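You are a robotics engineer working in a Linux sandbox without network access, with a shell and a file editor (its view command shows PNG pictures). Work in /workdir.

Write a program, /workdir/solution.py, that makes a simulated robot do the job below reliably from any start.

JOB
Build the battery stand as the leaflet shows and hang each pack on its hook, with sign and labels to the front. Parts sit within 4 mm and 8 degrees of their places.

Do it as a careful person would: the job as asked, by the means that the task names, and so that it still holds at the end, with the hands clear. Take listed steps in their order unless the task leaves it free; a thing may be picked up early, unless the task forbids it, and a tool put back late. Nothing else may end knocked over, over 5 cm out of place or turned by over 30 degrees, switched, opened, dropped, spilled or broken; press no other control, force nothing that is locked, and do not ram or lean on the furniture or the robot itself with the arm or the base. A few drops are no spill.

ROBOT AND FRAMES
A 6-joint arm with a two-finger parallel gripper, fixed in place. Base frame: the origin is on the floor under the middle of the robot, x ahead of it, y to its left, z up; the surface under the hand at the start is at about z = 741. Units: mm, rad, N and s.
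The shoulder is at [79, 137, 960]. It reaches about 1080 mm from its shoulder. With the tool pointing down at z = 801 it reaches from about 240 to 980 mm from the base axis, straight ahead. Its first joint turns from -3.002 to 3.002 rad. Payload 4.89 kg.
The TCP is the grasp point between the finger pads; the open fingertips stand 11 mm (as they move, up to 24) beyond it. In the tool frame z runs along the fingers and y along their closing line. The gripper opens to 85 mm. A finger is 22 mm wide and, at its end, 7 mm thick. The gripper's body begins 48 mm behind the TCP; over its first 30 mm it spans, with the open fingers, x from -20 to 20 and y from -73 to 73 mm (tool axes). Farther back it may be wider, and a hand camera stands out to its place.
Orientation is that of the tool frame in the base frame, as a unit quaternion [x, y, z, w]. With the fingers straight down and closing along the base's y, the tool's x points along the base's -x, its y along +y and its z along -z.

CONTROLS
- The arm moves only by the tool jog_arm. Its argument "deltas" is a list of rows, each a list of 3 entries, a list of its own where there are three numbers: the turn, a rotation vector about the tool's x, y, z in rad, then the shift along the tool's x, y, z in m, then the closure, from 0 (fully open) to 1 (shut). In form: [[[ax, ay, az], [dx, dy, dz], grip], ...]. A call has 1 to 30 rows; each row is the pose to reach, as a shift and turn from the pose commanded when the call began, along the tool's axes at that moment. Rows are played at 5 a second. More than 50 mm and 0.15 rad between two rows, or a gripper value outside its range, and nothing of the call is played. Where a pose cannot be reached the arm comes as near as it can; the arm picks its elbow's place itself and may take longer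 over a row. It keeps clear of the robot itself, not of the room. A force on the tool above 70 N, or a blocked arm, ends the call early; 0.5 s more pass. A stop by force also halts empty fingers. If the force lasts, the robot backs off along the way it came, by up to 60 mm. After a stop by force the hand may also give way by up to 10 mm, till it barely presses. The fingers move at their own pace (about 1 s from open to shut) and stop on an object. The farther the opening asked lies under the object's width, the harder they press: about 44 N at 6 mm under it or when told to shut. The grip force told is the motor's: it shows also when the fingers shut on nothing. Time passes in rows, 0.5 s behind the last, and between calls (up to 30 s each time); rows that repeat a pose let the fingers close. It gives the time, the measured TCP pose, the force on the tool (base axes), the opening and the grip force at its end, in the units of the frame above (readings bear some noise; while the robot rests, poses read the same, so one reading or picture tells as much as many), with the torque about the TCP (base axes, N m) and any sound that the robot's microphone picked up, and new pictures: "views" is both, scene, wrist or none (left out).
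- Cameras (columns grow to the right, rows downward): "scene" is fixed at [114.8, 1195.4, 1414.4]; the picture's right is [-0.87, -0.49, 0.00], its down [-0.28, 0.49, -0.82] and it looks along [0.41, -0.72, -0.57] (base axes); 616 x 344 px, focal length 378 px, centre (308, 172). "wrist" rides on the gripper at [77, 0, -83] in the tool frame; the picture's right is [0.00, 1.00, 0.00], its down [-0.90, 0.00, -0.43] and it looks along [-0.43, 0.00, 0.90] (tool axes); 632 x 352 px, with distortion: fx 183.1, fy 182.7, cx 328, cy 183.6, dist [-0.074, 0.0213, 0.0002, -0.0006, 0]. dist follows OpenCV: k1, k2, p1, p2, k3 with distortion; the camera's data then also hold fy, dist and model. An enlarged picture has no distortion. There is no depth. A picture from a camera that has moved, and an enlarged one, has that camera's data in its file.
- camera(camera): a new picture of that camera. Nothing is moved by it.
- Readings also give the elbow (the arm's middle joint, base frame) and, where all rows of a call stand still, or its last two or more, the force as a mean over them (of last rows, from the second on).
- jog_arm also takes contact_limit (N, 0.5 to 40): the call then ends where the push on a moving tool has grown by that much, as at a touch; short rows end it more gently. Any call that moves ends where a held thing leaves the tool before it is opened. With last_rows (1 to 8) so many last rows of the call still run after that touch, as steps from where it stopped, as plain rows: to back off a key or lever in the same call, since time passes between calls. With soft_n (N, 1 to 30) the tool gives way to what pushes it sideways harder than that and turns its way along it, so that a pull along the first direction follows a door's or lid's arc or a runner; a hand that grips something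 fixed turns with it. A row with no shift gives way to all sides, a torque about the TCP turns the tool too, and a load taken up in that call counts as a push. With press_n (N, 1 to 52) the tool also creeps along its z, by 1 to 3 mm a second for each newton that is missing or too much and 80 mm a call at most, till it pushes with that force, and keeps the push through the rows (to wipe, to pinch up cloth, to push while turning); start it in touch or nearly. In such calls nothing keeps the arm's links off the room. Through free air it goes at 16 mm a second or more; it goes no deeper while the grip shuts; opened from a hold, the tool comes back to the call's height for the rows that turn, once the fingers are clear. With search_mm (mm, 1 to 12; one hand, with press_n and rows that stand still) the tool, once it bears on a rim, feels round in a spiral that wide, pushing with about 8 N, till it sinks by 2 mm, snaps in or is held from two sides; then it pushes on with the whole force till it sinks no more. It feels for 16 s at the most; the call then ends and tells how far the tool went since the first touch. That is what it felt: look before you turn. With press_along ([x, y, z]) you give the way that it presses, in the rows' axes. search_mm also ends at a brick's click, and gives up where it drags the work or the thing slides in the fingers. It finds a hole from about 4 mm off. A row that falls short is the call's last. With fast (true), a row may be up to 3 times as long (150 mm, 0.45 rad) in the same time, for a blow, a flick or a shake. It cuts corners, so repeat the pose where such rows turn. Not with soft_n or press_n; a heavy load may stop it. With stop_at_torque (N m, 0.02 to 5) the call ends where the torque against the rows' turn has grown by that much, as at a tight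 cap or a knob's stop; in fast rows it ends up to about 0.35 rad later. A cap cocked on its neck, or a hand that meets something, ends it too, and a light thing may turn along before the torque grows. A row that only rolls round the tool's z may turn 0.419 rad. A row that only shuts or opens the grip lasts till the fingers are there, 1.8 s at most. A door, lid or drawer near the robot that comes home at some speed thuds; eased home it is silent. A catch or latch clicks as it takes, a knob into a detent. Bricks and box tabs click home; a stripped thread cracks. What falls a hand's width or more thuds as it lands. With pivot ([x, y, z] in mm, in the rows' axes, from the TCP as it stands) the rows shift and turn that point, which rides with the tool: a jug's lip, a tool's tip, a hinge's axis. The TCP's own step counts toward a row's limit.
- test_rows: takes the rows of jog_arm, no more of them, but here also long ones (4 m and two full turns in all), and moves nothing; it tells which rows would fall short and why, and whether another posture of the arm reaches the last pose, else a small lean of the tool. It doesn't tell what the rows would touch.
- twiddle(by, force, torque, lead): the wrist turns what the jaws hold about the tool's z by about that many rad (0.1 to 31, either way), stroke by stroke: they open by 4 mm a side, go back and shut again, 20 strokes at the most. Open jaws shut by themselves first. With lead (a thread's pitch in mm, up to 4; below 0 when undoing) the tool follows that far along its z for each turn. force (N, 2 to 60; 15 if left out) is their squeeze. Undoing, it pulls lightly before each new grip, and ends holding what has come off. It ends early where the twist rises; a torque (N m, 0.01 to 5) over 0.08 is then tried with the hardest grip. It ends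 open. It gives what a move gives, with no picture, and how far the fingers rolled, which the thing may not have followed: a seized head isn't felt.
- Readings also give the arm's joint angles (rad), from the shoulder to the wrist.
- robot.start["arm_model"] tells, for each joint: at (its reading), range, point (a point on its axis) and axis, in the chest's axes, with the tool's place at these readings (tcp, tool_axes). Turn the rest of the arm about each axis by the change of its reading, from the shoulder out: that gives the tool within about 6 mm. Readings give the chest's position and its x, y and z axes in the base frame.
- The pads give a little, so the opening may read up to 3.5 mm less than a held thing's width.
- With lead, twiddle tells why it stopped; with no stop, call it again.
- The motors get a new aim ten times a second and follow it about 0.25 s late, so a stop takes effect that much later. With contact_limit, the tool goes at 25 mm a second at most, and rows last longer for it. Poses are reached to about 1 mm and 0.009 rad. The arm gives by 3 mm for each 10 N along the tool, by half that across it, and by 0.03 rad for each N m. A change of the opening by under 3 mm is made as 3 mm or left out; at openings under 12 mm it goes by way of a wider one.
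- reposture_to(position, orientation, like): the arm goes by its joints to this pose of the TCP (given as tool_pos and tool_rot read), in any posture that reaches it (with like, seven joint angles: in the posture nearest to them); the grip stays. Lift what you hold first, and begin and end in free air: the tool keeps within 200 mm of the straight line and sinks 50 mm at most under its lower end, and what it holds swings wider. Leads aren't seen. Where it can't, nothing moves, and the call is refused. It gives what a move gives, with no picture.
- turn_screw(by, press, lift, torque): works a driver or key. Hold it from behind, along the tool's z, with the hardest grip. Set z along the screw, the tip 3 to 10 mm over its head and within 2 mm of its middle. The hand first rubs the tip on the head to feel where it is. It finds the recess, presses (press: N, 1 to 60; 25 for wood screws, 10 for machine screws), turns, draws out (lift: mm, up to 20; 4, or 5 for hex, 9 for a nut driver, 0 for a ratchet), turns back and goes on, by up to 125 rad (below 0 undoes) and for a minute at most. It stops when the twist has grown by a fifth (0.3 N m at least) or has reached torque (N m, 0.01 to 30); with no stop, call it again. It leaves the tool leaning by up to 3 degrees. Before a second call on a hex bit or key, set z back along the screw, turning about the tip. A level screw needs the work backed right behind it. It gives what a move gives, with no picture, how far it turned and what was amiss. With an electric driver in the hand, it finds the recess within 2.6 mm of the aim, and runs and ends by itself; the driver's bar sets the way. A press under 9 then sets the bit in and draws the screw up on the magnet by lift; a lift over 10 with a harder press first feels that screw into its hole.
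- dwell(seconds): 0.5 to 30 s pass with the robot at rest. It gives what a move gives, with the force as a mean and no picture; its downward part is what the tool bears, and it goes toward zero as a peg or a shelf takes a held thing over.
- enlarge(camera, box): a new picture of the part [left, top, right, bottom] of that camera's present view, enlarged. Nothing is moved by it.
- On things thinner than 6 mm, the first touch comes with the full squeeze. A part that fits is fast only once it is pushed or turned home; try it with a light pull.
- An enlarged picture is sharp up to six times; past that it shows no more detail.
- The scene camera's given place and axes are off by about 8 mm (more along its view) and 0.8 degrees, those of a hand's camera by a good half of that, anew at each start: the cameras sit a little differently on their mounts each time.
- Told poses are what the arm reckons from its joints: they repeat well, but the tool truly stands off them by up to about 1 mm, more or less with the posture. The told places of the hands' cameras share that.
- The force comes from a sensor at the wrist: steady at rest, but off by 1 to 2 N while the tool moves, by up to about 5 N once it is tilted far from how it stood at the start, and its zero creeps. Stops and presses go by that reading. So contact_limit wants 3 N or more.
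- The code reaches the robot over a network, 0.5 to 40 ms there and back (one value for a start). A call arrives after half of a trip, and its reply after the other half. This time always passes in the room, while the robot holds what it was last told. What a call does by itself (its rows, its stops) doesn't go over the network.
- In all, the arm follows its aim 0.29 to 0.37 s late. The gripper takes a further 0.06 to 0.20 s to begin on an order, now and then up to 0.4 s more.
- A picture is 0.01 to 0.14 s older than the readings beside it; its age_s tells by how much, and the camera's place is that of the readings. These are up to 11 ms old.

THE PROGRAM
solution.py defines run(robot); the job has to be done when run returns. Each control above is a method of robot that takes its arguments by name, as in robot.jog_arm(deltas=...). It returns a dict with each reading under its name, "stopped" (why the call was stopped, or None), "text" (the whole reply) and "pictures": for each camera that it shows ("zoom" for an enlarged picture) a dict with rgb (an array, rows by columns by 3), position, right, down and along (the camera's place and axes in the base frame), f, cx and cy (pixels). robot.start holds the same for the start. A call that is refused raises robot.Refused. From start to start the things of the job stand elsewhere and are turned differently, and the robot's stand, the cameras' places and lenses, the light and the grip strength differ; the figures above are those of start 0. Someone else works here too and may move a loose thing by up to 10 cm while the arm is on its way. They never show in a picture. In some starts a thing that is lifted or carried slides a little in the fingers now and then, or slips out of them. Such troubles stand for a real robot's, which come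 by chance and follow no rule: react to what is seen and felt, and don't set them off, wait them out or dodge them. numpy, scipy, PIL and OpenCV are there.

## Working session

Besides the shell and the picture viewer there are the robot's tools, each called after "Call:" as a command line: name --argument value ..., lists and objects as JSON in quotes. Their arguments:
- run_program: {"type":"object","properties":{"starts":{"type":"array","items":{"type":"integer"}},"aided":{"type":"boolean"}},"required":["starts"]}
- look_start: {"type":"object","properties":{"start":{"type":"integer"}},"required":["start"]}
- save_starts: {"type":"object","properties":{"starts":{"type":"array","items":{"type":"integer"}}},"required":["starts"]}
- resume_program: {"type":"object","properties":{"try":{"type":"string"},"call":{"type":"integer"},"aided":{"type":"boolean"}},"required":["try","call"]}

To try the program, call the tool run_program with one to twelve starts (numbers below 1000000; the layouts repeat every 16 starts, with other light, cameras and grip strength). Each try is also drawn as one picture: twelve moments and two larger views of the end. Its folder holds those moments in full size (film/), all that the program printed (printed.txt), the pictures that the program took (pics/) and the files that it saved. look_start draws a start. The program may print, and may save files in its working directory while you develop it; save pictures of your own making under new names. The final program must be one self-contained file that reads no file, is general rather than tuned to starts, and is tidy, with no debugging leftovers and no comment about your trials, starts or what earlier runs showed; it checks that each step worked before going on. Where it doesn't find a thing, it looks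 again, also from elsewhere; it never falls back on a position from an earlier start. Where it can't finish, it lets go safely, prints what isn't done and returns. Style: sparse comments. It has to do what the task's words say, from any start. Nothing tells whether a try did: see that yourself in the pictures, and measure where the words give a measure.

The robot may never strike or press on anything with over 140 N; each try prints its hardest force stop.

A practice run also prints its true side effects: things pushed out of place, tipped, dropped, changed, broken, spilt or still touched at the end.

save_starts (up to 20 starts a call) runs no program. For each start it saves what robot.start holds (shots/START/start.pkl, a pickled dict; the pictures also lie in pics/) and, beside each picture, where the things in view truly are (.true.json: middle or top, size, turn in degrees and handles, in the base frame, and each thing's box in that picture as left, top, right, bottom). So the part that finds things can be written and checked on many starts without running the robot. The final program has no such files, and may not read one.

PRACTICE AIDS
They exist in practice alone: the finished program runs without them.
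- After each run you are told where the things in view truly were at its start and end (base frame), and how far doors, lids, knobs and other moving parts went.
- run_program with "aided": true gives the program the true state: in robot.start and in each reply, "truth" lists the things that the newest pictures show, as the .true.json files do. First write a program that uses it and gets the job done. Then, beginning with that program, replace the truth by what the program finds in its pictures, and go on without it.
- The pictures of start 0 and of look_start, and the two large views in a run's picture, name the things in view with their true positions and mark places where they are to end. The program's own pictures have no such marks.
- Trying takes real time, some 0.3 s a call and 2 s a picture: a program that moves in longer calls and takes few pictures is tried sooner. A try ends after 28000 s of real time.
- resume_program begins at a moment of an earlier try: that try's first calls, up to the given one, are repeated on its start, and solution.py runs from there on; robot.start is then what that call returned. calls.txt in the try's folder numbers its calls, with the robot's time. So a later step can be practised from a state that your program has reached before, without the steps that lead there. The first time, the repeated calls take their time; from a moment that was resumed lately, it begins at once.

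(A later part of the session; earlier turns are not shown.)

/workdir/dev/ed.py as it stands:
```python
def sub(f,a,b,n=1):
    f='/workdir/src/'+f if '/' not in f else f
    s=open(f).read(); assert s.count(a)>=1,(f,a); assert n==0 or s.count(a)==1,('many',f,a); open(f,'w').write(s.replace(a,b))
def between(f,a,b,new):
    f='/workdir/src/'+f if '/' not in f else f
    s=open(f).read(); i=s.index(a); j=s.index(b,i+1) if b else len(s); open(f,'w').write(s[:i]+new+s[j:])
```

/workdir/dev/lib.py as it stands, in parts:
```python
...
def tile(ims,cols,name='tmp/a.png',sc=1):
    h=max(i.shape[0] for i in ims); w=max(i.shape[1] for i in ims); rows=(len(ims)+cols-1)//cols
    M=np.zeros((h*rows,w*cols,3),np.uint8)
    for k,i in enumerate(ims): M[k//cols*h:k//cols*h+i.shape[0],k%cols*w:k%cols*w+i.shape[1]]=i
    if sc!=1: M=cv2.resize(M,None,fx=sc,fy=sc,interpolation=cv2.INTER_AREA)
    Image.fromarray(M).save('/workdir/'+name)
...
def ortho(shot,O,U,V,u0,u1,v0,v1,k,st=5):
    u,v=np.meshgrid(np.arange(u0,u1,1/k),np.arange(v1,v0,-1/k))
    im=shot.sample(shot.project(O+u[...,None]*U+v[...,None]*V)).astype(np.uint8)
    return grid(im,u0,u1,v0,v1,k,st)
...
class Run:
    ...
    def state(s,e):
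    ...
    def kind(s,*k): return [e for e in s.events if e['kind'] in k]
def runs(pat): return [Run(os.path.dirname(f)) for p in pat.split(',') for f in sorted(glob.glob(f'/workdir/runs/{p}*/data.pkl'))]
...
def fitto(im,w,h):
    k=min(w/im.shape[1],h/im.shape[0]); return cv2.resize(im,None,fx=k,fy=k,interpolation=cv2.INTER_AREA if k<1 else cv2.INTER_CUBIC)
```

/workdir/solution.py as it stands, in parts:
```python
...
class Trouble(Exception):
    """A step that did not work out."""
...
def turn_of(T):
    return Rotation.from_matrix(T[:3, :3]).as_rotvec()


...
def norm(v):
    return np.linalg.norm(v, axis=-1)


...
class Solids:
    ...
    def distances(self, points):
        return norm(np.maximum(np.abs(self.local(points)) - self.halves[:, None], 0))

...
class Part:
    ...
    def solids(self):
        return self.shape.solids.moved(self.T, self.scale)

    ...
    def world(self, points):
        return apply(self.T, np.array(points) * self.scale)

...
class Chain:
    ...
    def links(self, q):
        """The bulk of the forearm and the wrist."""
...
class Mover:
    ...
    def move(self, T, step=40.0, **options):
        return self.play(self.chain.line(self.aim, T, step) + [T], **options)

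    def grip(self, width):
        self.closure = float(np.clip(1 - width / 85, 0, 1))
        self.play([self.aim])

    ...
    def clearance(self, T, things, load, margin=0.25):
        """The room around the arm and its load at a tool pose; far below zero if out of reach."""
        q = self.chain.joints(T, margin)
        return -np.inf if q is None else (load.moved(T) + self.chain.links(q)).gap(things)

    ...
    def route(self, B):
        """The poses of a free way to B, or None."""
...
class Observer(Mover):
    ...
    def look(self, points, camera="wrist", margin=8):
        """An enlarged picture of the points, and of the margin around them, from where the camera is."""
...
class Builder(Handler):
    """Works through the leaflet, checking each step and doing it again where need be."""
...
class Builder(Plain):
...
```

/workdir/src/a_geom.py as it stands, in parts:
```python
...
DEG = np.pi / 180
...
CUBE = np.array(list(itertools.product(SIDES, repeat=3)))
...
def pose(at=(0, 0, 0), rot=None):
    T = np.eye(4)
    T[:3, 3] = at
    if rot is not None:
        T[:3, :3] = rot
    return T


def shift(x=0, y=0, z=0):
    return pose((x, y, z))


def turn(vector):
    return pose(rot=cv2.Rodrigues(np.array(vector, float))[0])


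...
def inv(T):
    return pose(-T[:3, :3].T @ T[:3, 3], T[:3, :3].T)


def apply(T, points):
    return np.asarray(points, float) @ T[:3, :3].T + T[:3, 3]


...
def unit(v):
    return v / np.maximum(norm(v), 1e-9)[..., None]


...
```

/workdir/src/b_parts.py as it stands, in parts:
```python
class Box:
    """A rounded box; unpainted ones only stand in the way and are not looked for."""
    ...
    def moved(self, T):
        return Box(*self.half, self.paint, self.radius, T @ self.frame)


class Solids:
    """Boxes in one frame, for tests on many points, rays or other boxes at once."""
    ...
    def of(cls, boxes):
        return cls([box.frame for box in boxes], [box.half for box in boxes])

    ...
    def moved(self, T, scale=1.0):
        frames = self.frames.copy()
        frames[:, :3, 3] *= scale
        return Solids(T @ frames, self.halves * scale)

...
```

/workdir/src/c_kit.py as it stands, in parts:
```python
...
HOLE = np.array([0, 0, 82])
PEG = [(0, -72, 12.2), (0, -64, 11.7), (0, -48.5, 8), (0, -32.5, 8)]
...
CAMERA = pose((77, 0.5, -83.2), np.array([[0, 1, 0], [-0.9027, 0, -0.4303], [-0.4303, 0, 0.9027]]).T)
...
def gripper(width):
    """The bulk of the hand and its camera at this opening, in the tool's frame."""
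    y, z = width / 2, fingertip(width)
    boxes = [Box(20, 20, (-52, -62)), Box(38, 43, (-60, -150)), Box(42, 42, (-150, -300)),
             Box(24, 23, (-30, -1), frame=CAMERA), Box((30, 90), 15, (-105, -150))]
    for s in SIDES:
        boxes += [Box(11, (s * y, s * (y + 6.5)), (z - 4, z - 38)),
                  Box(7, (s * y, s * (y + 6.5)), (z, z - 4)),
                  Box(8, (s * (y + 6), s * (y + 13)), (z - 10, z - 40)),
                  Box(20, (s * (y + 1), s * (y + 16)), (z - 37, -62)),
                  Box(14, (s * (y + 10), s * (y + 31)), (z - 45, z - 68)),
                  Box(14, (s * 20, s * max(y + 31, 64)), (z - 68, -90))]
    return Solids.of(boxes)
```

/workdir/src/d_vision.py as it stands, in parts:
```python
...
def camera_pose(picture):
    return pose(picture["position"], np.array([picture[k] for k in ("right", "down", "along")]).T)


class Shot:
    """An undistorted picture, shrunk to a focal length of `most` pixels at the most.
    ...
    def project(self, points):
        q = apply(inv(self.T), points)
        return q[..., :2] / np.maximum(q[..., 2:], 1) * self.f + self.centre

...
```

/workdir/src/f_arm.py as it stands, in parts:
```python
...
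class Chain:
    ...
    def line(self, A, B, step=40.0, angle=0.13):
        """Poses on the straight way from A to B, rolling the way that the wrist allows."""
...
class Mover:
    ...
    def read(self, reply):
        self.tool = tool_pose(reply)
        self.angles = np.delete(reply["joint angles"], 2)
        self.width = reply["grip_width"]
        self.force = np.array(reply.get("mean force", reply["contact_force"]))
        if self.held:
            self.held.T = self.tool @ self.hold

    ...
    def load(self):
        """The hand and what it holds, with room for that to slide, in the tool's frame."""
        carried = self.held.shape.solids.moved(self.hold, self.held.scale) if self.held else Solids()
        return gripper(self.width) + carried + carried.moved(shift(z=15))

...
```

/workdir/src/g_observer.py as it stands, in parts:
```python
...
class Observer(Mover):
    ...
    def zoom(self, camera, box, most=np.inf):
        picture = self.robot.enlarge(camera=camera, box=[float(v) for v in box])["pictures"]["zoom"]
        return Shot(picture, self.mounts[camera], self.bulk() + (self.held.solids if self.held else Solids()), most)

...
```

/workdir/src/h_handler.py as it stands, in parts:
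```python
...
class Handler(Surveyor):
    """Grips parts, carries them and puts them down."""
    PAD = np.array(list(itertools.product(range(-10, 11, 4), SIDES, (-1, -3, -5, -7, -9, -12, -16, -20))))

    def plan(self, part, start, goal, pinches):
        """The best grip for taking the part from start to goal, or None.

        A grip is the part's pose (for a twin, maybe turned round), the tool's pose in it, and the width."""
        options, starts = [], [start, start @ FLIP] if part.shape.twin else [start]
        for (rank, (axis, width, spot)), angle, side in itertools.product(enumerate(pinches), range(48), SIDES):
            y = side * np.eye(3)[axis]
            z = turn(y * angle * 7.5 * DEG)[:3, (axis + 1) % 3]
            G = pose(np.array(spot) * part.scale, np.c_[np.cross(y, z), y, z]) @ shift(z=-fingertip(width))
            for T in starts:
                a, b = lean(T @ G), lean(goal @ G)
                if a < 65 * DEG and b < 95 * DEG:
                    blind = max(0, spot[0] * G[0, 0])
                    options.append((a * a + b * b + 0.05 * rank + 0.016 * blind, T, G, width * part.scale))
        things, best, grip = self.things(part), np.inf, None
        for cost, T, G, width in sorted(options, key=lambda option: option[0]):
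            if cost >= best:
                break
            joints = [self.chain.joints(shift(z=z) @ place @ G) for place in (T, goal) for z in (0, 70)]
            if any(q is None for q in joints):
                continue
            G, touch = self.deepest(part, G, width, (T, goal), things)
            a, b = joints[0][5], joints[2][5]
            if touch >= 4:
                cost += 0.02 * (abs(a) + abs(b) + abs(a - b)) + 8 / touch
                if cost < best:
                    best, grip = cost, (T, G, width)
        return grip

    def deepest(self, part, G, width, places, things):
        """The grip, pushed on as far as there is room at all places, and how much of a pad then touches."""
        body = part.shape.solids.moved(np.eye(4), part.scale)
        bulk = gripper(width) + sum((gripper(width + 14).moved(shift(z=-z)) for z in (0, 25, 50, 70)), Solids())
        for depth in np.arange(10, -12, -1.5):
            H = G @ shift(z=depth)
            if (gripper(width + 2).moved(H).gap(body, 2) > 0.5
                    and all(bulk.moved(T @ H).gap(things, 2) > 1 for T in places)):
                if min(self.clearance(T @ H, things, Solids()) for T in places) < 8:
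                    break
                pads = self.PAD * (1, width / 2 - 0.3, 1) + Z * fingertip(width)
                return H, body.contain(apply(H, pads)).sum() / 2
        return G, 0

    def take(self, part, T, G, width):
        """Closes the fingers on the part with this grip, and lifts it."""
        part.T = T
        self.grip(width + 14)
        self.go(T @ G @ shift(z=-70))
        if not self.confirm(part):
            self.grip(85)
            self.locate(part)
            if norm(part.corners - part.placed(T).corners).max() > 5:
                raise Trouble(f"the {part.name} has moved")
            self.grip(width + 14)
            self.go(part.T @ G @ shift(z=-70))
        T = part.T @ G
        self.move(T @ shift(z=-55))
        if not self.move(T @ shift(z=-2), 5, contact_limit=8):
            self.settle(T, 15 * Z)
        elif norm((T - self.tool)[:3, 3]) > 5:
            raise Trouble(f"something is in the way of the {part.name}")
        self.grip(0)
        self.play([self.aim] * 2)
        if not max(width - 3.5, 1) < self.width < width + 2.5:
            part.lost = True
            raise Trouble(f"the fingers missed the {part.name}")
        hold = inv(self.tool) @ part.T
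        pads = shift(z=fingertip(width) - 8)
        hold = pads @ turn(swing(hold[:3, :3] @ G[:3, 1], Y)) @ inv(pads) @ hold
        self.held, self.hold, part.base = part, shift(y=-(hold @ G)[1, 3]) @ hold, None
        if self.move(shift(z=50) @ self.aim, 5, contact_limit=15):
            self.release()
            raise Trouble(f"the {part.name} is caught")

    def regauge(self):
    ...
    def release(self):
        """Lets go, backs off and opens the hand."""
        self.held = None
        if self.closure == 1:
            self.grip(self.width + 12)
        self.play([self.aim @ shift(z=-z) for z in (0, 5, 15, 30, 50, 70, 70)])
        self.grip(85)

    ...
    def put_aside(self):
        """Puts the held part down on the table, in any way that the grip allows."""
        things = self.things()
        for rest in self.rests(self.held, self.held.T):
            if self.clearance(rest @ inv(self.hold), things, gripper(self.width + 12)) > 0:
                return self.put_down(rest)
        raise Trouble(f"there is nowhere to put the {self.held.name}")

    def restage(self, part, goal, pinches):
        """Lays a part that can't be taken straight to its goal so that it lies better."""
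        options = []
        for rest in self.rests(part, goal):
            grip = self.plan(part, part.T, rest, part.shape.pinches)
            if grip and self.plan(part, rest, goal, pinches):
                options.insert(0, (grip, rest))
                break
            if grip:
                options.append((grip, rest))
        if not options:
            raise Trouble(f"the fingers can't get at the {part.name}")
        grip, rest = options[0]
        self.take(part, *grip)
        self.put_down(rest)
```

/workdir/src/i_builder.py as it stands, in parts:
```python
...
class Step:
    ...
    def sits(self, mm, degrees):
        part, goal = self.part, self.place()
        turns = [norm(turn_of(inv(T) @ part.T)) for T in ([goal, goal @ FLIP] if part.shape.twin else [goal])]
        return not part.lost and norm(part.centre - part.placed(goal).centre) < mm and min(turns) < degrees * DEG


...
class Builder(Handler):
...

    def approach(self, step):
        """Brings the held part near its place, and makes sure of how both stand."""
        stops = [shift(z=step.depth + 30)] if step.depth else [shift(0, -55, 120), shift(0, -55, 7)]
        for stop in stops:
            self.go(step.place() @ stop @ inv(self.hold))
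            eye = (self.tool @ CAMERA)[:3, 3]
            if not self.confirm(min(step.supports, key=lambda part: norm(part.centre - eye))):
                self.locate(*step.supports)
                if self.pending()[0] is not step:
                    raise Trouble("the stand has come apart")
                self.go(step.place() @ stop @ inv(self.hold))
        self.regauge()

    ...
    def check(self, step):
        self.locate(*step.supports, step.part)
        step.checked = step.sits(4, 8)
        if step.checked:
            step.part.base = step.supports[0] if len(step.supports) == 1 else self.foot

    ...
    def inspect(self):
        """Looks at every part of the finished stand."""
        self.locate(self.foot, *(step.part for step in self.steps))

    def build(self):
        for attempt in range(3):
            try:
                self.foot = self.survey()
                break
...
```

View /workdir/tmp/a.png

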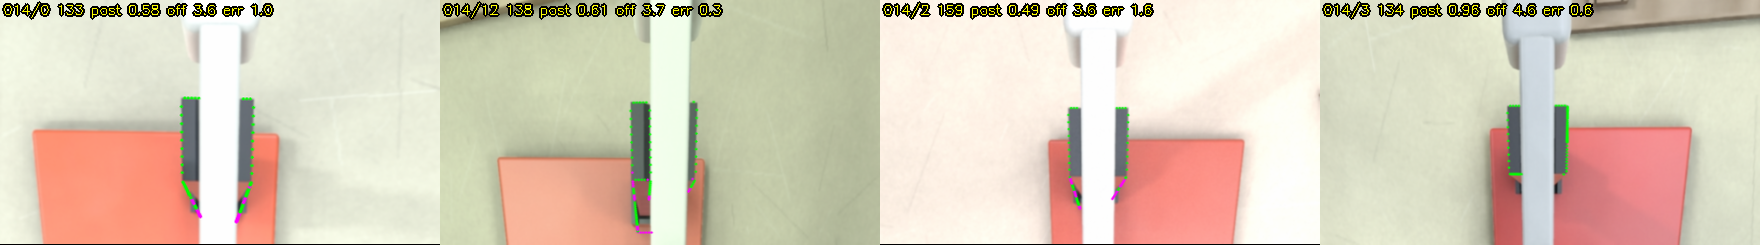

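```bash
cd /workdir && cat src/a_geom.py > solution.py && cat >> solution.py <<'EOF'
def tp(r): return pose(r["tool_pos"], Rotation.from_quat(r["tool_rot"]).as_matrix())
def run(robot):
    np.set_printoptions(precision=2,suppress=True)
    r=robot.start; T0=tp(r); c=1-r['grip_width']/85; print(r['grip_width'])
    for k in range(8):
        r=robot.jog_arm(deltas=[[[0,0,0],[0,0,z/1000],c] for z in np.r_[np.arange(1,8),7,7,7]],contact_limit=4)
        T=tp(r); print((inv(T0)@T)[:3,3],np.array(r['contact_force'])@T[:3,:3],np.array(r['moment'])@T[:3,:3],r['stopped'])
        if r['stopped']: break
    p=robot.camera(camera='scene')['pictures']['scene']; C=pose(p["position"], np.array([p[k] for k in ("right", "down", "along")]).T)
    q=apply(inv(C),apply(T,-60*Z)); u,v=q[:2]/q[2]*p['f']+(p['cx'],p['cy'])
    robot.enlarge(camera='scene',box=[u-90,v-50,u+90,v+50]); robot.enlarge(camera='wrist',box=[100,100,550,352])
    print('\n'*5)
EOF
```

```text
(no output)
```

Call:
resume_program --try "014_start0" --call 327 --aided true

```text
start 0: the program ran to its end; ended at 604 s after 10 calls; force stops 0; side effects: bar hook is still touched; picture: runs/015_start0/film.png
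truly, at the start (base frame, mm): stand foot middle [438.0, 508.0, 764.0], turned 0.0 degrees; forked post middle [547.0, 773.0, 831.0], turned -91.0 degrees; forked post middle [545.0, 679.0, 831.0], turned -91.0 degrees; cross bar middle [431.0, 728.0, 761.0], turned -91.0 degrees; header sign middle [489.0, 727.0, 780.0], turned -91.0 degrees; display hook middle [485.0, 250.0, 774.0], turned -86.0 degrees; battery pack middle [581.0, 183.0, 792.0], turned -86.0 degrees; display hook middle [491.0, 177.0, 774.0], turned -86.0 degrees; battery pack middle [587.0, 110.0, 792.0], turned -86.0 degrees; display hook middle [496.0, 103.0, 774.0], turned -86.0 degrees; battery pack middle [576.0, 257.0, 792.0], turned -86.0 degrees; hook and battery board middle [529.0, 180.0, 760.0], turned -86.0 degrees
truly, at the end (base frame, mm): stand foot middle [438.0, 508.0, 764.0], turned 0.0 degrees; forked post middle [344.0, 538.0, 835.0], turned 180.0 degrees; forked post middle [532.0, 536.0, 834.0], turned 180.0 degrees; cross bar middle [438.0, 537.0, 894.0], turned 180.0 degrees; header sign middle [489.0, 727.0, 780.0], turned -91.0 degrees; display hook middle [383.0, 513.0, 895.0], turned 0.0 degrees; battery pack middle [581.0, 184.0, 792.0], turned -86.0 degrees; display hook middle [438.0, 512.0, 896.0], turned 0.0 degrees; battery pack middle [586.0, 110.0, 792.0], turned -86.0 degrees; display hook middle [360.0, 510.0, 760.0], turned 106.0 degrees; battery pack middle [575.0, 257.0, 792.0], turned -86.0 degrees; frame parts board middle [489.0, 727.0, 758.0], turned -91.0 degrees; hook and battery board middle [529.0, 180.0, 760.0], turned -86.0 degrees; stand leaflet middle [695.0, 746.0, 873.0], turned -86.0 degrees
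26.5
[-0.14 -0.37  7.33] [-0.21  0.61 -0.34] [0.02 0.03 0.02] None
[ 0.35  0.32 14.69] [ 0.24  0.94 -0.18] [ 0.07 -0.06  0.01] None
[-0.1   0.54 21.88] [0.31 0.53 0.01] [ 0.02 -0.06  0.03] None
[ 0.02  0.04 28.52] [-0.12  0.73 -0.54] [0.04 0.01 0.02] None
[ 0.23  0.53 35.46] [-0.09  0.4  -0.06] [-0.01 -0.    0.02] None
[ 0.4  -0.11 42.82] [-0.1   0.47  0.45] [-0.    0.01  0.01] None
[ 0.09  0.14 44.8 ] [ 0.35  0.64 -1.76] [ 0.01 -0.14  0.03] stopped in row 6: the force on the tool changed by as much as was asked; the commanded pose now lies on the row's line, as far along as the tool got
```

```bash
cd /workdir && ls runs/015_start0/pics; python - <<'EOF'
exec(open('/workdir/dev/lib.py').read())
fs=sorted(glob.glob('runs/015_start0/pics/*zoom.png'))[-2:]
tile([fitto(np.array(Image.open(f).convert('RGB')),900,520) for f in fs],2)
EOF
```

```text
378_scene.json
378_scene.png
379_zoom.json
379_zoom.png
380_zoom.json
380_zoom.png
```

View /workdir/tmp/a.png

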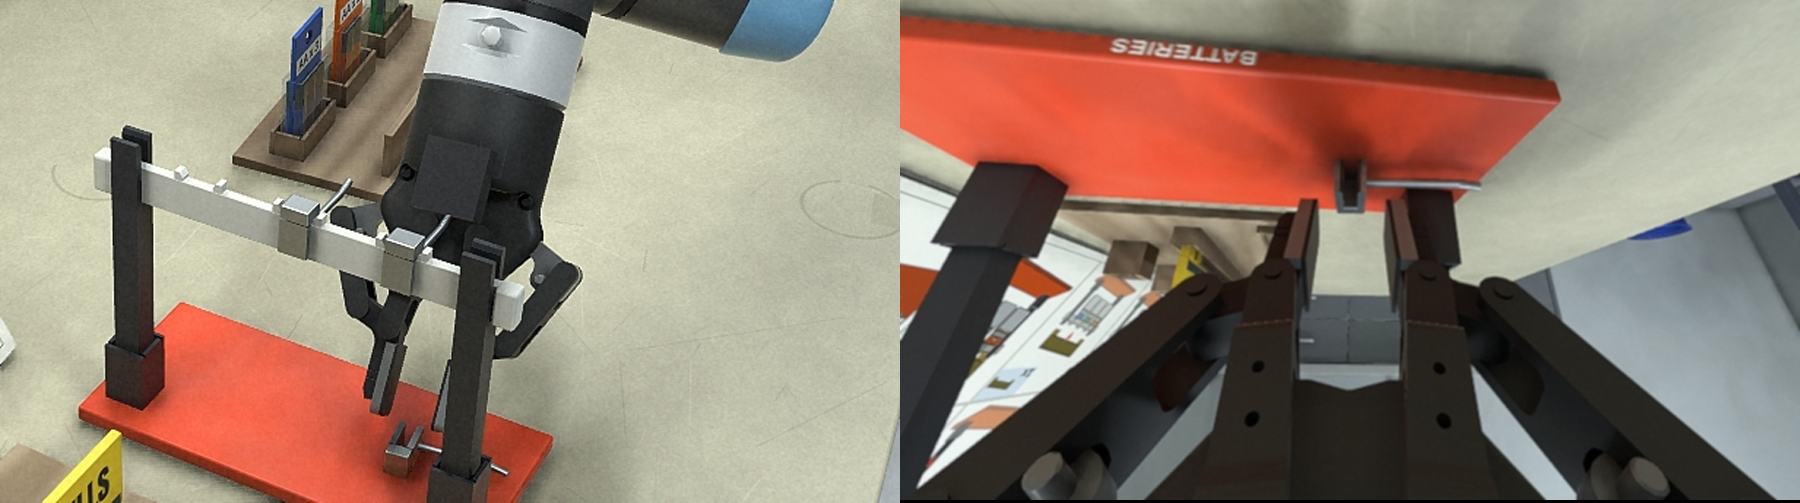

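```bash
cd /workdir && cat > tmp/g.py <<'EOF'
exec(open('/workdir/dev/lib.py').read())
import json
R=Run('014_start0'); e=[e for e in R.kind('confirm') if e['call']>322][0]; B=R.state(e); p=B.parts[e['index']]; p.T=e['after']
G=pose((25.7,0,1.4))@turn(np.array([79.6,0,-161.4])*DEG); T=p.T@G@shift(z=-10.2)
pic=json.load(open('runs/015_start0/pics/379_zoom.json')); print(pic)
def wire(im,shot,S,k=1,col=(0,255,0)):
    for F,h in zip(S.frames,S.halves):
        px=(shot.project(apply(F,CUBE*h))+.5)*k
        for i in range(8):
            for j in range(i):
                if np.abs(CUBE[i]-CUBE[j]).sum()==2: cv2.line(im,tuple(px[i].astype(int)),tuple(px[j].astype(int)),col,1,cv2.LINE_AA)
    return im
def bright(x): return np.ascontiguousarray((255*(x.clip(0,255)/255)**.55).astype(np.uint8))
pic['rgb']=np.array(Image.open('runs/015_start0/pics/379_zoom.png').convert('RGB'))
shot=Shot(pic,B.mounts['scene'],Solids())
blk=Solids.of([Box((-30,-57),15,(-98,-128))])
ims=[wire(wire(bright(shot.rgb),shot,gripper(26.5).moved(T)),shot,blk.moved(T),col=(255,0,0))]
# side views from other runs
c=[]
for R in runs('013,014'):
    e=R.kind('scene')[0]; B=R.state([x for x in R.events if x['call']>e['call']][0])
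    for n,r in enumerate(R.log):
        if r['camera']=='scene':
            C=camera_pose(r['pic']); P=apply(r['tool'],(-50,0,-135)); q=apply(inv(C),P); u=q[:2]/q[2]*r['pic']['f']+(r['pic']['cx'],r['pic']['cy'])
            if 0<u[0]<616 and 0<u[1]<344: c.append((abs(unit(P-C[:3,3])@r['tool'][:3,0]),R,B,n))
c.sort(key=lambda x:x[0]); print([round(x[0],2) for x in c])
for _,R,B,n in c[:3]:
    s=B.shot(n); T=R.log[n]['tool']; k=4; im=cv2.resize(bright(s.rgb),None,fx=k,fy=k,interpolation=cv2.INTER_CUBIC)
    wire(im,s,gripper(R.log[n]['width']).moved(T),k); wire(im,s,blk.moved(T),k,(255,0,0)); u=(s.project(apply(T,-100*Z))*k).astype(int)
    ims.append(im[max(0,u[1]-220):u[1]+220,max(0,u[0]-300):u[0]+300])
tile([fitto(i,900,520) for i in ims],2)
EOF
python tmp/g.py
```

```text
{'position': [114.8, 1195.4, 1414.4], 'right': [-0.8697, -0.4936, 0.0], 'down': [-0.2802, 0.4936, -0.8233], 'along': [0.4064, -0.716, -0.5676], 'f': 1293.9, 'cx': 139.6, 'cy': 130.9, 'age_s': 0.12}
[np.float64(0.07), np.float64(0.08), np.float64(0.13), np.float64(0.36), np.float64(0.36), np.float64(0.39), np.float64(0.39), np.float64(0.39), np.float64(0.39), np.float64(0.39), np.float64(0.39), np.float64(0.39), np.float64(0.39), np.float64(0.39), np.float64(0.39), np.float64(0.47), np.float64(0.76), np.float64(0.76), np.float64(0.77), np.float64(0.77), np.float64(0.77), np.float64(0.77), np.float64(0.77), np.float64(0.79), np.float64(0.79), np.float64(0.8), np.float64(0.81), np.float64(0.81), np.float64(0.85), np.float64(0.85), np.float64(0.85), np.float64(0.85), np.float64(0.85), np.float64(0.85), np.float64(0.87)]
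```

View /workdir/tmp/a.png

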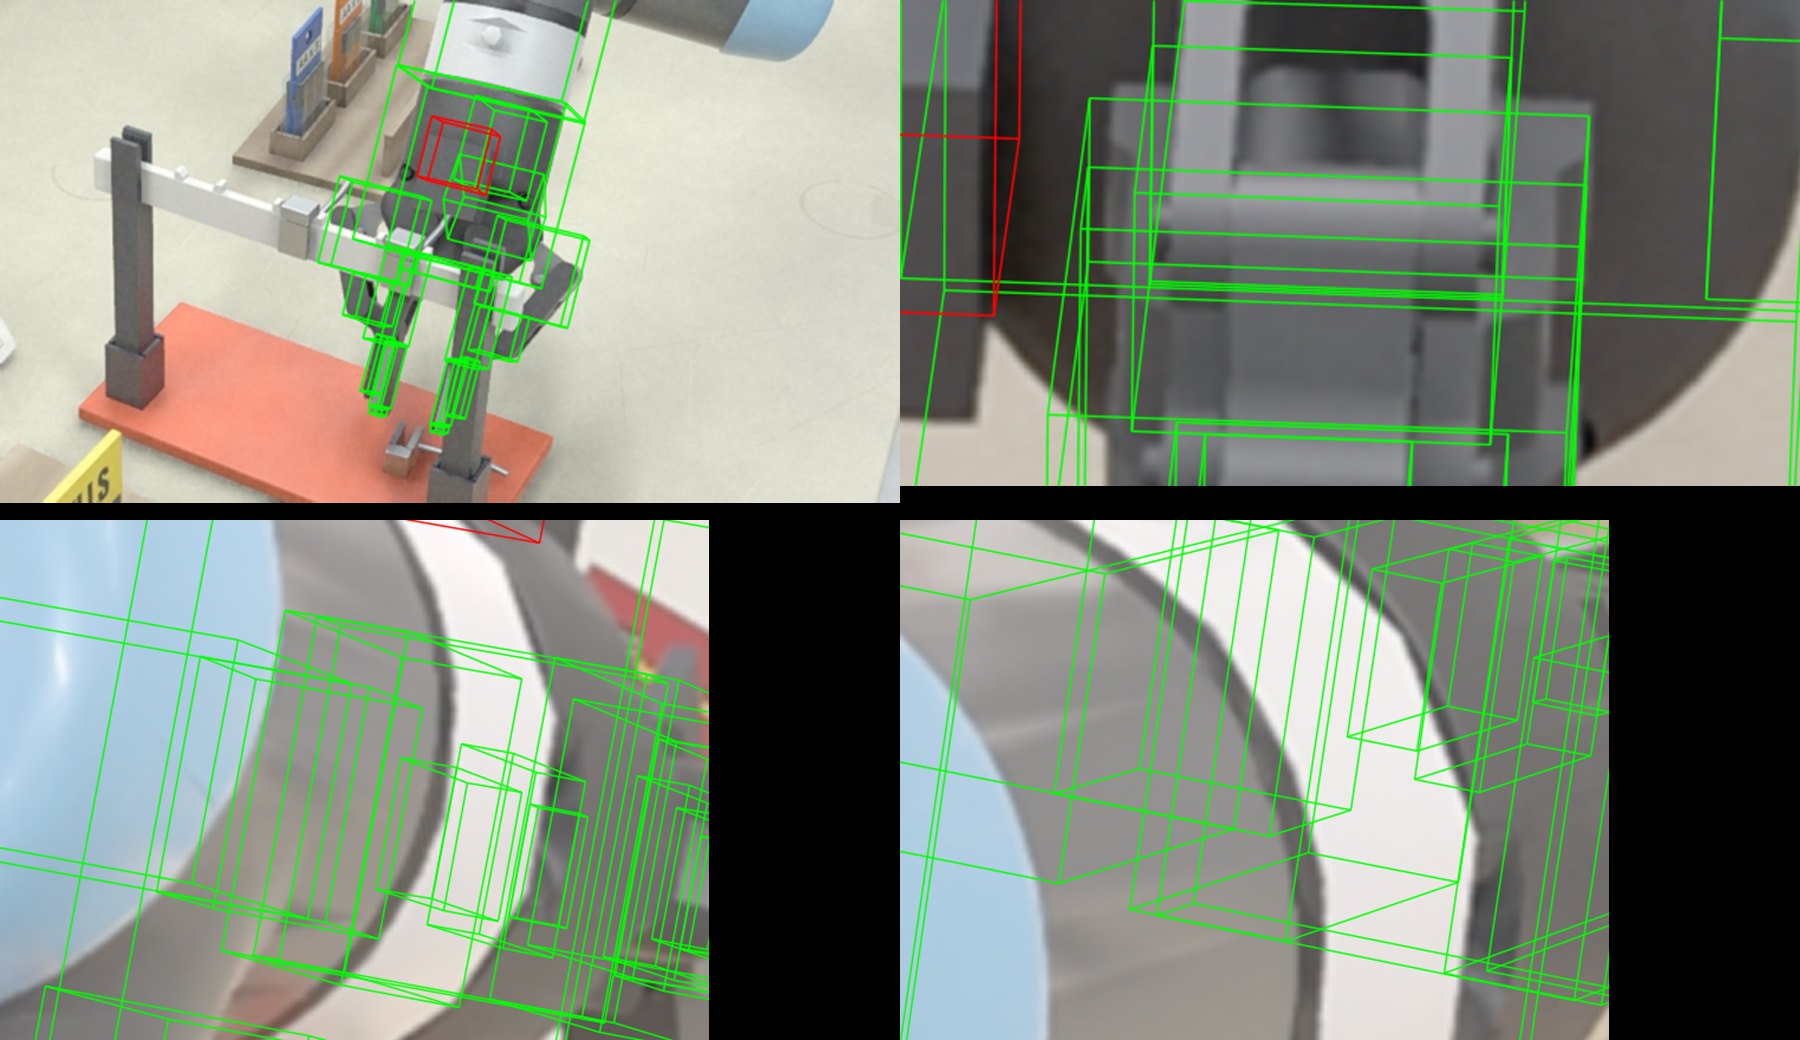

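```bash
cd /workdir && cat src/*.py > solution.py && cat >> solution.py <<'EOF'
def run(robot):
    import pickle
    B=Builder(robot); C=camera_pose(robot.start['pictures']['scene'])[:3,3]; out=[]
    at=np.array([450,450,1080.]); ray=unit(at-C); down=-unit(Z-ray*ray[2])
    for k,(x,y) in enumerate(((np.cross(ray,down),ray),(ray,np.cross(down,ray)))):
        T=pose(at,np.c_[x,y,down])@shift(z=130); B.move(T); B.move(T)
        if k: B.grip(30)
        s=B.look(apply(T,[(0,0,20),(0,0,-330)]),'scene',10); s2=B.look(apply(T,[(0,0,-30),(0,0,-190)]),'scene',5)
        out+=[(v.rgb,v.told,v.f,v.centre,B.tool,B.width,B.chain.links(B.angles).frames,B.chain.links(B.angles).halves) for v in (s,s2)]
    pickle.dump(out,open('g.pkl','wb'))
EOF
```

```text
(no output)
```

Call:
run_program --starts '[0,9]' --aided true

```text
start 0: the program ran to its end; ended at 15 s after 10 calls; force stops 0; side effects: none; picture: runs/016_start0/film.png
truly, at the start (base frame, mm): stand foot middle [438.0, 508.0, 764.0], turned 0.0 degrees; forked post middle [547.0, 773.0, 831.0], turned -91.0 degrees; forked post middle [545.0, 679.0, 831.0], turned -91.0 degrees; cross bar middle [431.0, 728.0, 761.0], turned -91.0 degrees; header sign middle [489.0, 727.0, 780.0], turned -91.0 degrees; display hook middle [485.0, 250.0, 774.0], turned -86.0 degrees; battery pack middle [581.0, 183.0, 792.0], turned -86.0 degrees; display hook middle [491.0, 177.0, 774.0], turned -86.0 degrees; battery pack middle [587.0, 110.0, 792.0], turned -86.0 degrees; display hook middle [496.0, 103.0, 774.0], turned -86.0 degrees; battery pack middle [576.0, 257.0, 792.0], turned -86.0 degrees; hook and battery board middle [529.0, 180.0, 760.0], turned -86.0 degrees
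truly, at the end (base frame, mm): stand foot middle [438.0, 508.0, 764.0], turned 0.0 degrees; forked post middle [547.0, 773.0, 831.0], turned -91.0 degrees; forked post middle [545.0, 679.0, 831.0], turned -91.0 degrees; cross bar middle [431.0, 728.0, 761.0], turned -91.0 degrees; header sign middle [489.0, 727.0, 780.0], turned -91.0 degrees; display hook middle [485.0, 250.0, 774.0], turned -86.0 degrees; battery pack middle [581.0, 183.0, 792.0], turned -86.0 degrees; display hook middle [491.0, 177.0, 774.0], turned -86.0 degrees; battery pack middle [587.0, 110.0, 792.0], turned -86.0 degrees; display hook middle [496.0, 103.0, 774.0], turned -86.0 degrees; battery pack middle [576.0, 257.0, 792.0], turned -86.0 degrees; frame parts board middle [489.0, 727.0, 758.0], turned -91.0 degrees; stand leaflet middle [695.0, 746.0, 873.0], turned -86.0 degrees; hook and battery board middle [529.0, 180.0, 760.0], turned -86.0 degrees

start 9: the program ran to its end; ended at 13 s after 9 calls; force stops 0; side effects: none; picture: runs/016_start9/film.png
truly, at the start (base frame, mm): stand foot middle [470.0, -357.0, 770.0], turned -122.0 degrees; forked post middle [788.0, -197.0, 836.0], turned -134.0 degrees; forked post middle [723.0, -265.0, 836.0], turned -134.0 degrees; cross bar middle [673.0, -152.0, 767.0], turned -134.0 degrees; header sign middle [715.0, -192.0, 786.0], turned -134.0 degrees; display hook middle [340.0, -505.0, 780.0], turned -136.0 degrees; battery pack middle [351.0, -620.0, 797.0], turned -136.0 degrees; display hook middle [288.0, -556.0, 780.0], turned -136.0 degrees; battery pack middle [299.0, -671.0, 797.0], turned -136.0 degrees; display hook middle [236.0, -607.0, 780.0], turned -136.0 degrees; battery pack middle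 [403.0, -569.0, 797.0], turned -136.0 degrees; hook and battery board middle [315.0, -584.0, 766.0], turned -136.0 degrees
truly, at the end (base frame, mm): stand foot middle [470.0, -357.0, 770.0], turned -122.0 degrees; forked post middle [788.0, -197.0, 836.0], turned -134.0 degrees; forked post middle [723.0, -265.0, 836.0], turned -134.0 degrees; cross bar middle [673.0, -152.0, 767.0], turned -134.0 degrees; header sign middle [715.0, -192.0, 786.0], turned -134.0 degrees; display hook middle [340.0, -505.0, 780.0], turned -136.0 degrees; battery pack middle [351.0, -620.0, 797.0], turned -136.0 degrees; display hook middle [288.0, -556.0, 780.0], turned -136.0 degrees; battery pack middle [299.0, -671.0, 797.0], turned -136.0 degrees; display hook middle [236.0, -607.0, 780.0], turned -136.0 degrees; battery pack middle [403.0, -569.0, 797.0], turned -136.0 degrees
```

```bash
cd /workdir && cat > tmp/g.py <<'EOF'
exec(open('/workdir/dev/lib.py').read())
ims=[]
for st in (0,9):
    R=Run(f'014_start{st}'); B=R.state(R.kind('measure')[0])
    for k,(rgb,told,f,c,T,w,lf,lh) in enumerate(pickle.load(open(f'runs/016_start{st}/g.pkl','rb'))):
        if k%2==0 and (st==9 or k): continue
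        s=Shot.__new__(Shot); s.rgb=255*(rgb/255)**.5; s.told=told; s.f=f; s.centre=c; s.mount=B.mounts['scene']
        O=T[:3,3]-(15*T[:3,1] if k<2 else 55*T[:3,0])
        ims.append(ortho(s,O,T[:3,k//2],-T[:3,2],-90,130,20,200,2.8,10) if k%2 else ortho(s,O,T[:3,k//2],-T[:3,2],-150,150,-30,330,1.4,20))
tile(ims,3)
EOF
python tmp/g.py
```

```text
(no output)
```

View /workdir/tmp/a.png

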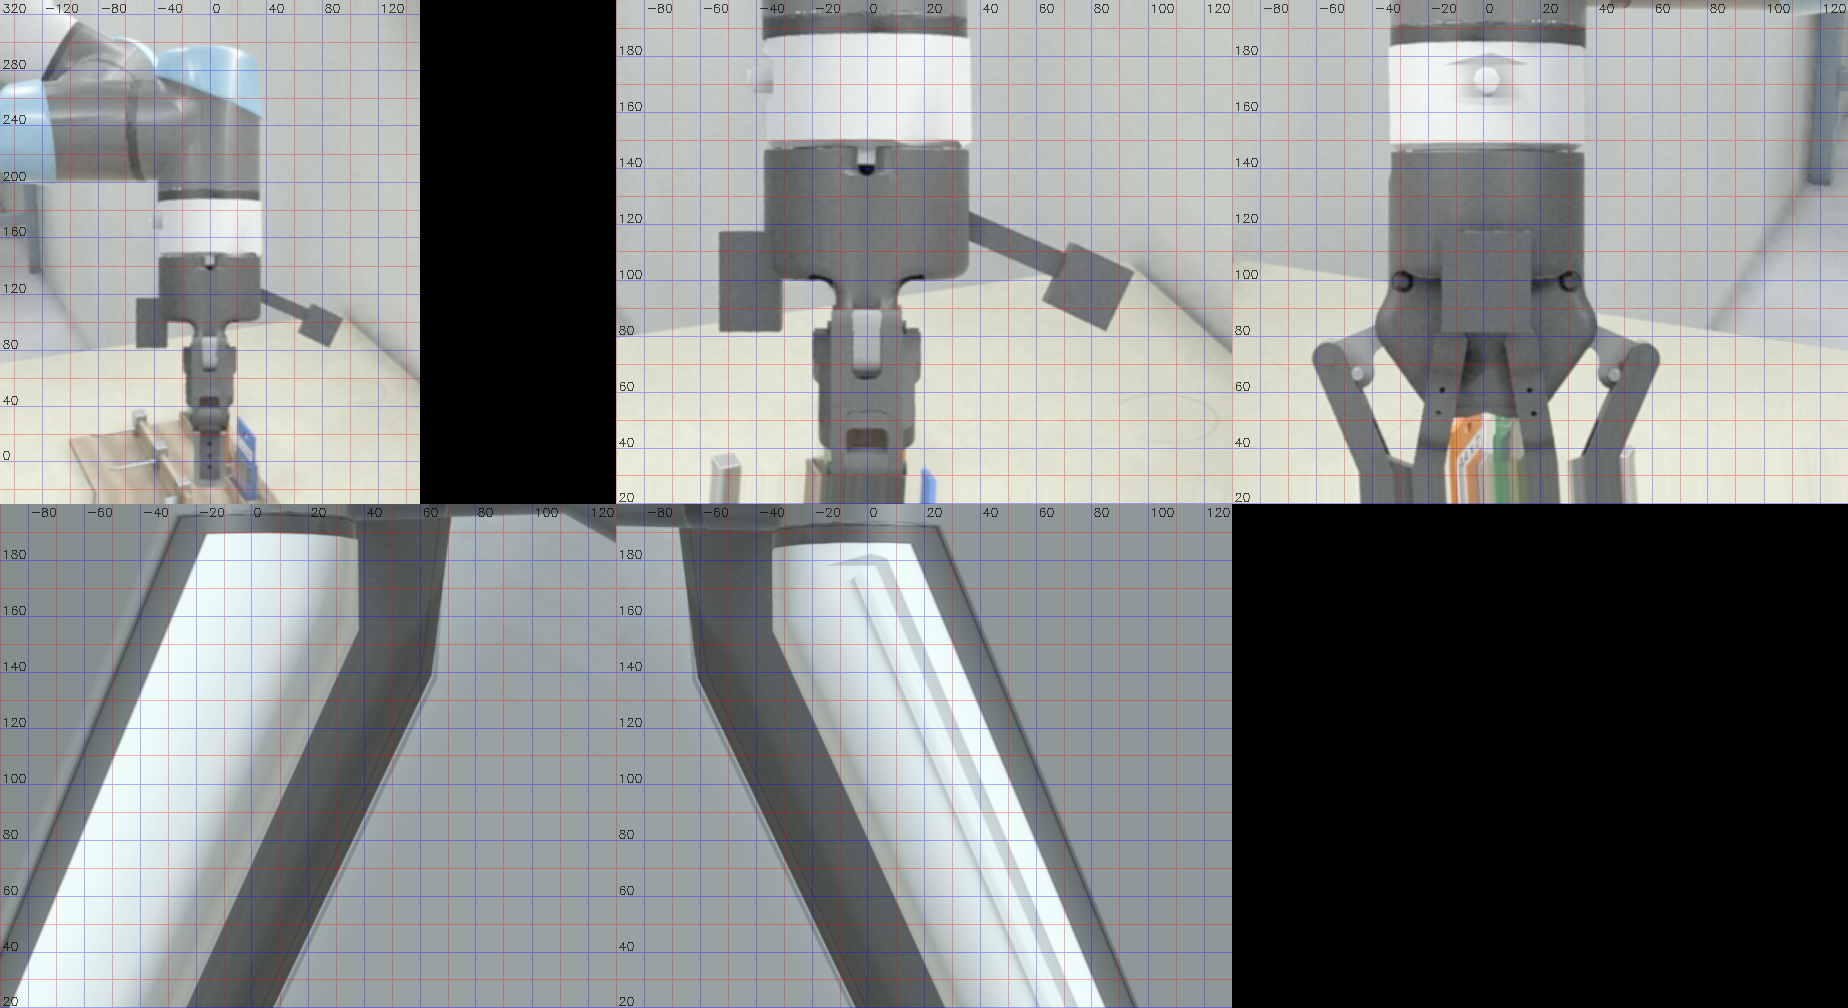

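```bash
cd /workdir && cat > tmp/e.py <<'EOF'
exec(open('dev/ed.py').read())
sub('c_kit.py','''    boxes = [Box(20, 20, (-52, -62)), Box(38, 43, (-60, -150)), Box(42, 42, (-150, -300)),
             Box(24, 23, (-30, -1), frame=CAMERA), Box((30, 90), 15, (-105, -150))]''',
'''    boxes = [Box(20, 20, (-52, -62)), Box(31, 43, (-60, -80)), Box(40, 43, (-80, -150)),
             Box((-46, 42), 42, (-150, -300)), Box((-56, -30), 19, (-79, -121)),
             Box(18, 23, (-29, -1), frame=CAMERA), Box((30, 75), 15, (-98, -128))]''')
sub('c_kit.py','''Box(14, (s * (y + 10), s * (y + 31)), (z - 45, z - 68)),
                  Box(14, (s * 20, s * max(y + 31, 64)), (z - 68, -90))]''','''Box(15, (s * (y + 10), s * (y + 34)), (z - 45, z - 68)),
                  Box(15, (s * 20, s * max(y + 34, 65)), (z - 68, -90))]''')
sub('h_handler.py','''-16, -20))))
''','''-16, -20))))

    def __init__(self, robot):
        super().__init__(robot)
        self.failed_grips = []
''')
sub('h_handler.py','''                    options.append((a * a + b * b + 0.05 * rank + 0.016 * blind, T, G, width * part.scale))
''','''                    cost = a * a + b * b + 0.05 * rank + 0.016 * blind + 0.7 * self.failures_near(T @ G)
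                    options.append((cost, T, G, width * part.scale))
''')
sub('h_handler.py','''    def deepest(''','''    def failures_near(self, T):
        return sum(norm((T - F)[:3, 3]) < 30 and norm(turn_of(inv(F) @ T)) < 20 * DEG for F in self.failed_grips)

    def deepest(''')
sub('h_handler.py','''        """Closes the fingers on the part with this grip, and lifts it."""''','''        """Closes the fingers on the part with this grip."""''')
sub('h_handler.py','''        T = part.T @ G
        self.move(T @ shift(z=-55))''','''        T = part.T @ G
        self.failed_grips.append(T)
        self.move(T @ shift(z=-55))''')
sub('h_handler.py','''        hold = inv(self.tool) @ part.T
        pads = shift''','''        self.failed_grips.pop()
        hold = inv(self.tool) @ part.T
        pads = shift''')
sub('h_handler.py','''        if self.move(shift(z=50) @ self.aim, 5, contact_limit=15):
            self.release()
            raise Trouble(f"the {part.name} is caught")
''','''
    def lift(self):
        part, start = self.held, self.aim
        if self.move(shift(z=50) @ start, 5, contact_limit=15):
            self.failed_grips.append(start)
            self.move(start, 3, contact_limit=8)
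            self.release()
            raise Trouble(f"the {part.name} is caught")
''')
sub('h_handler.py','''        self.take(part, *grip)
''','''        self.take(part, *grip)
        self.lift()
''')
sub('h_handler.py','''            if self.clearance(rest @ inv(self.hold), things, gripper(self.width + 12)) > 0:
''','''            T = rest @ inv(self.hold)
            if self.clearance(T, things, gripper(self.width + 12)) > 0 and self.route(shift(z=35) @ T):
''')
sub('i_builder.py','''            self.take(part, *grip)
''','''            self.take(part, *grip)
            self.pull_out(step)
''')
sub('i_builder.py','''    def approach(''','''    def pull_out(self, step):
        """Lifts the held part, or draws it off the peg that it hangs on."""
        if step.depth or step.supports[0].solids.distances(step.part.world([HOLE])).min() > 6:
            return self.lift()
        for spot in PEG[2::-1]:
            self.move(step.place(spot) @ inv(self.hold), 3, contact_limit=6)

    def approach(''')
sub('i_builder.py','''for step in self.steps))

''','''for step in self.steps))
        for step in self.steps:
            if not step.sits(4, 8):
                self.check(step)

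''')
EOF
python tmp/e.py; cat src/*.py dev/log.py > solution.py; python -c "import solution"
```

```text
(no output)
```

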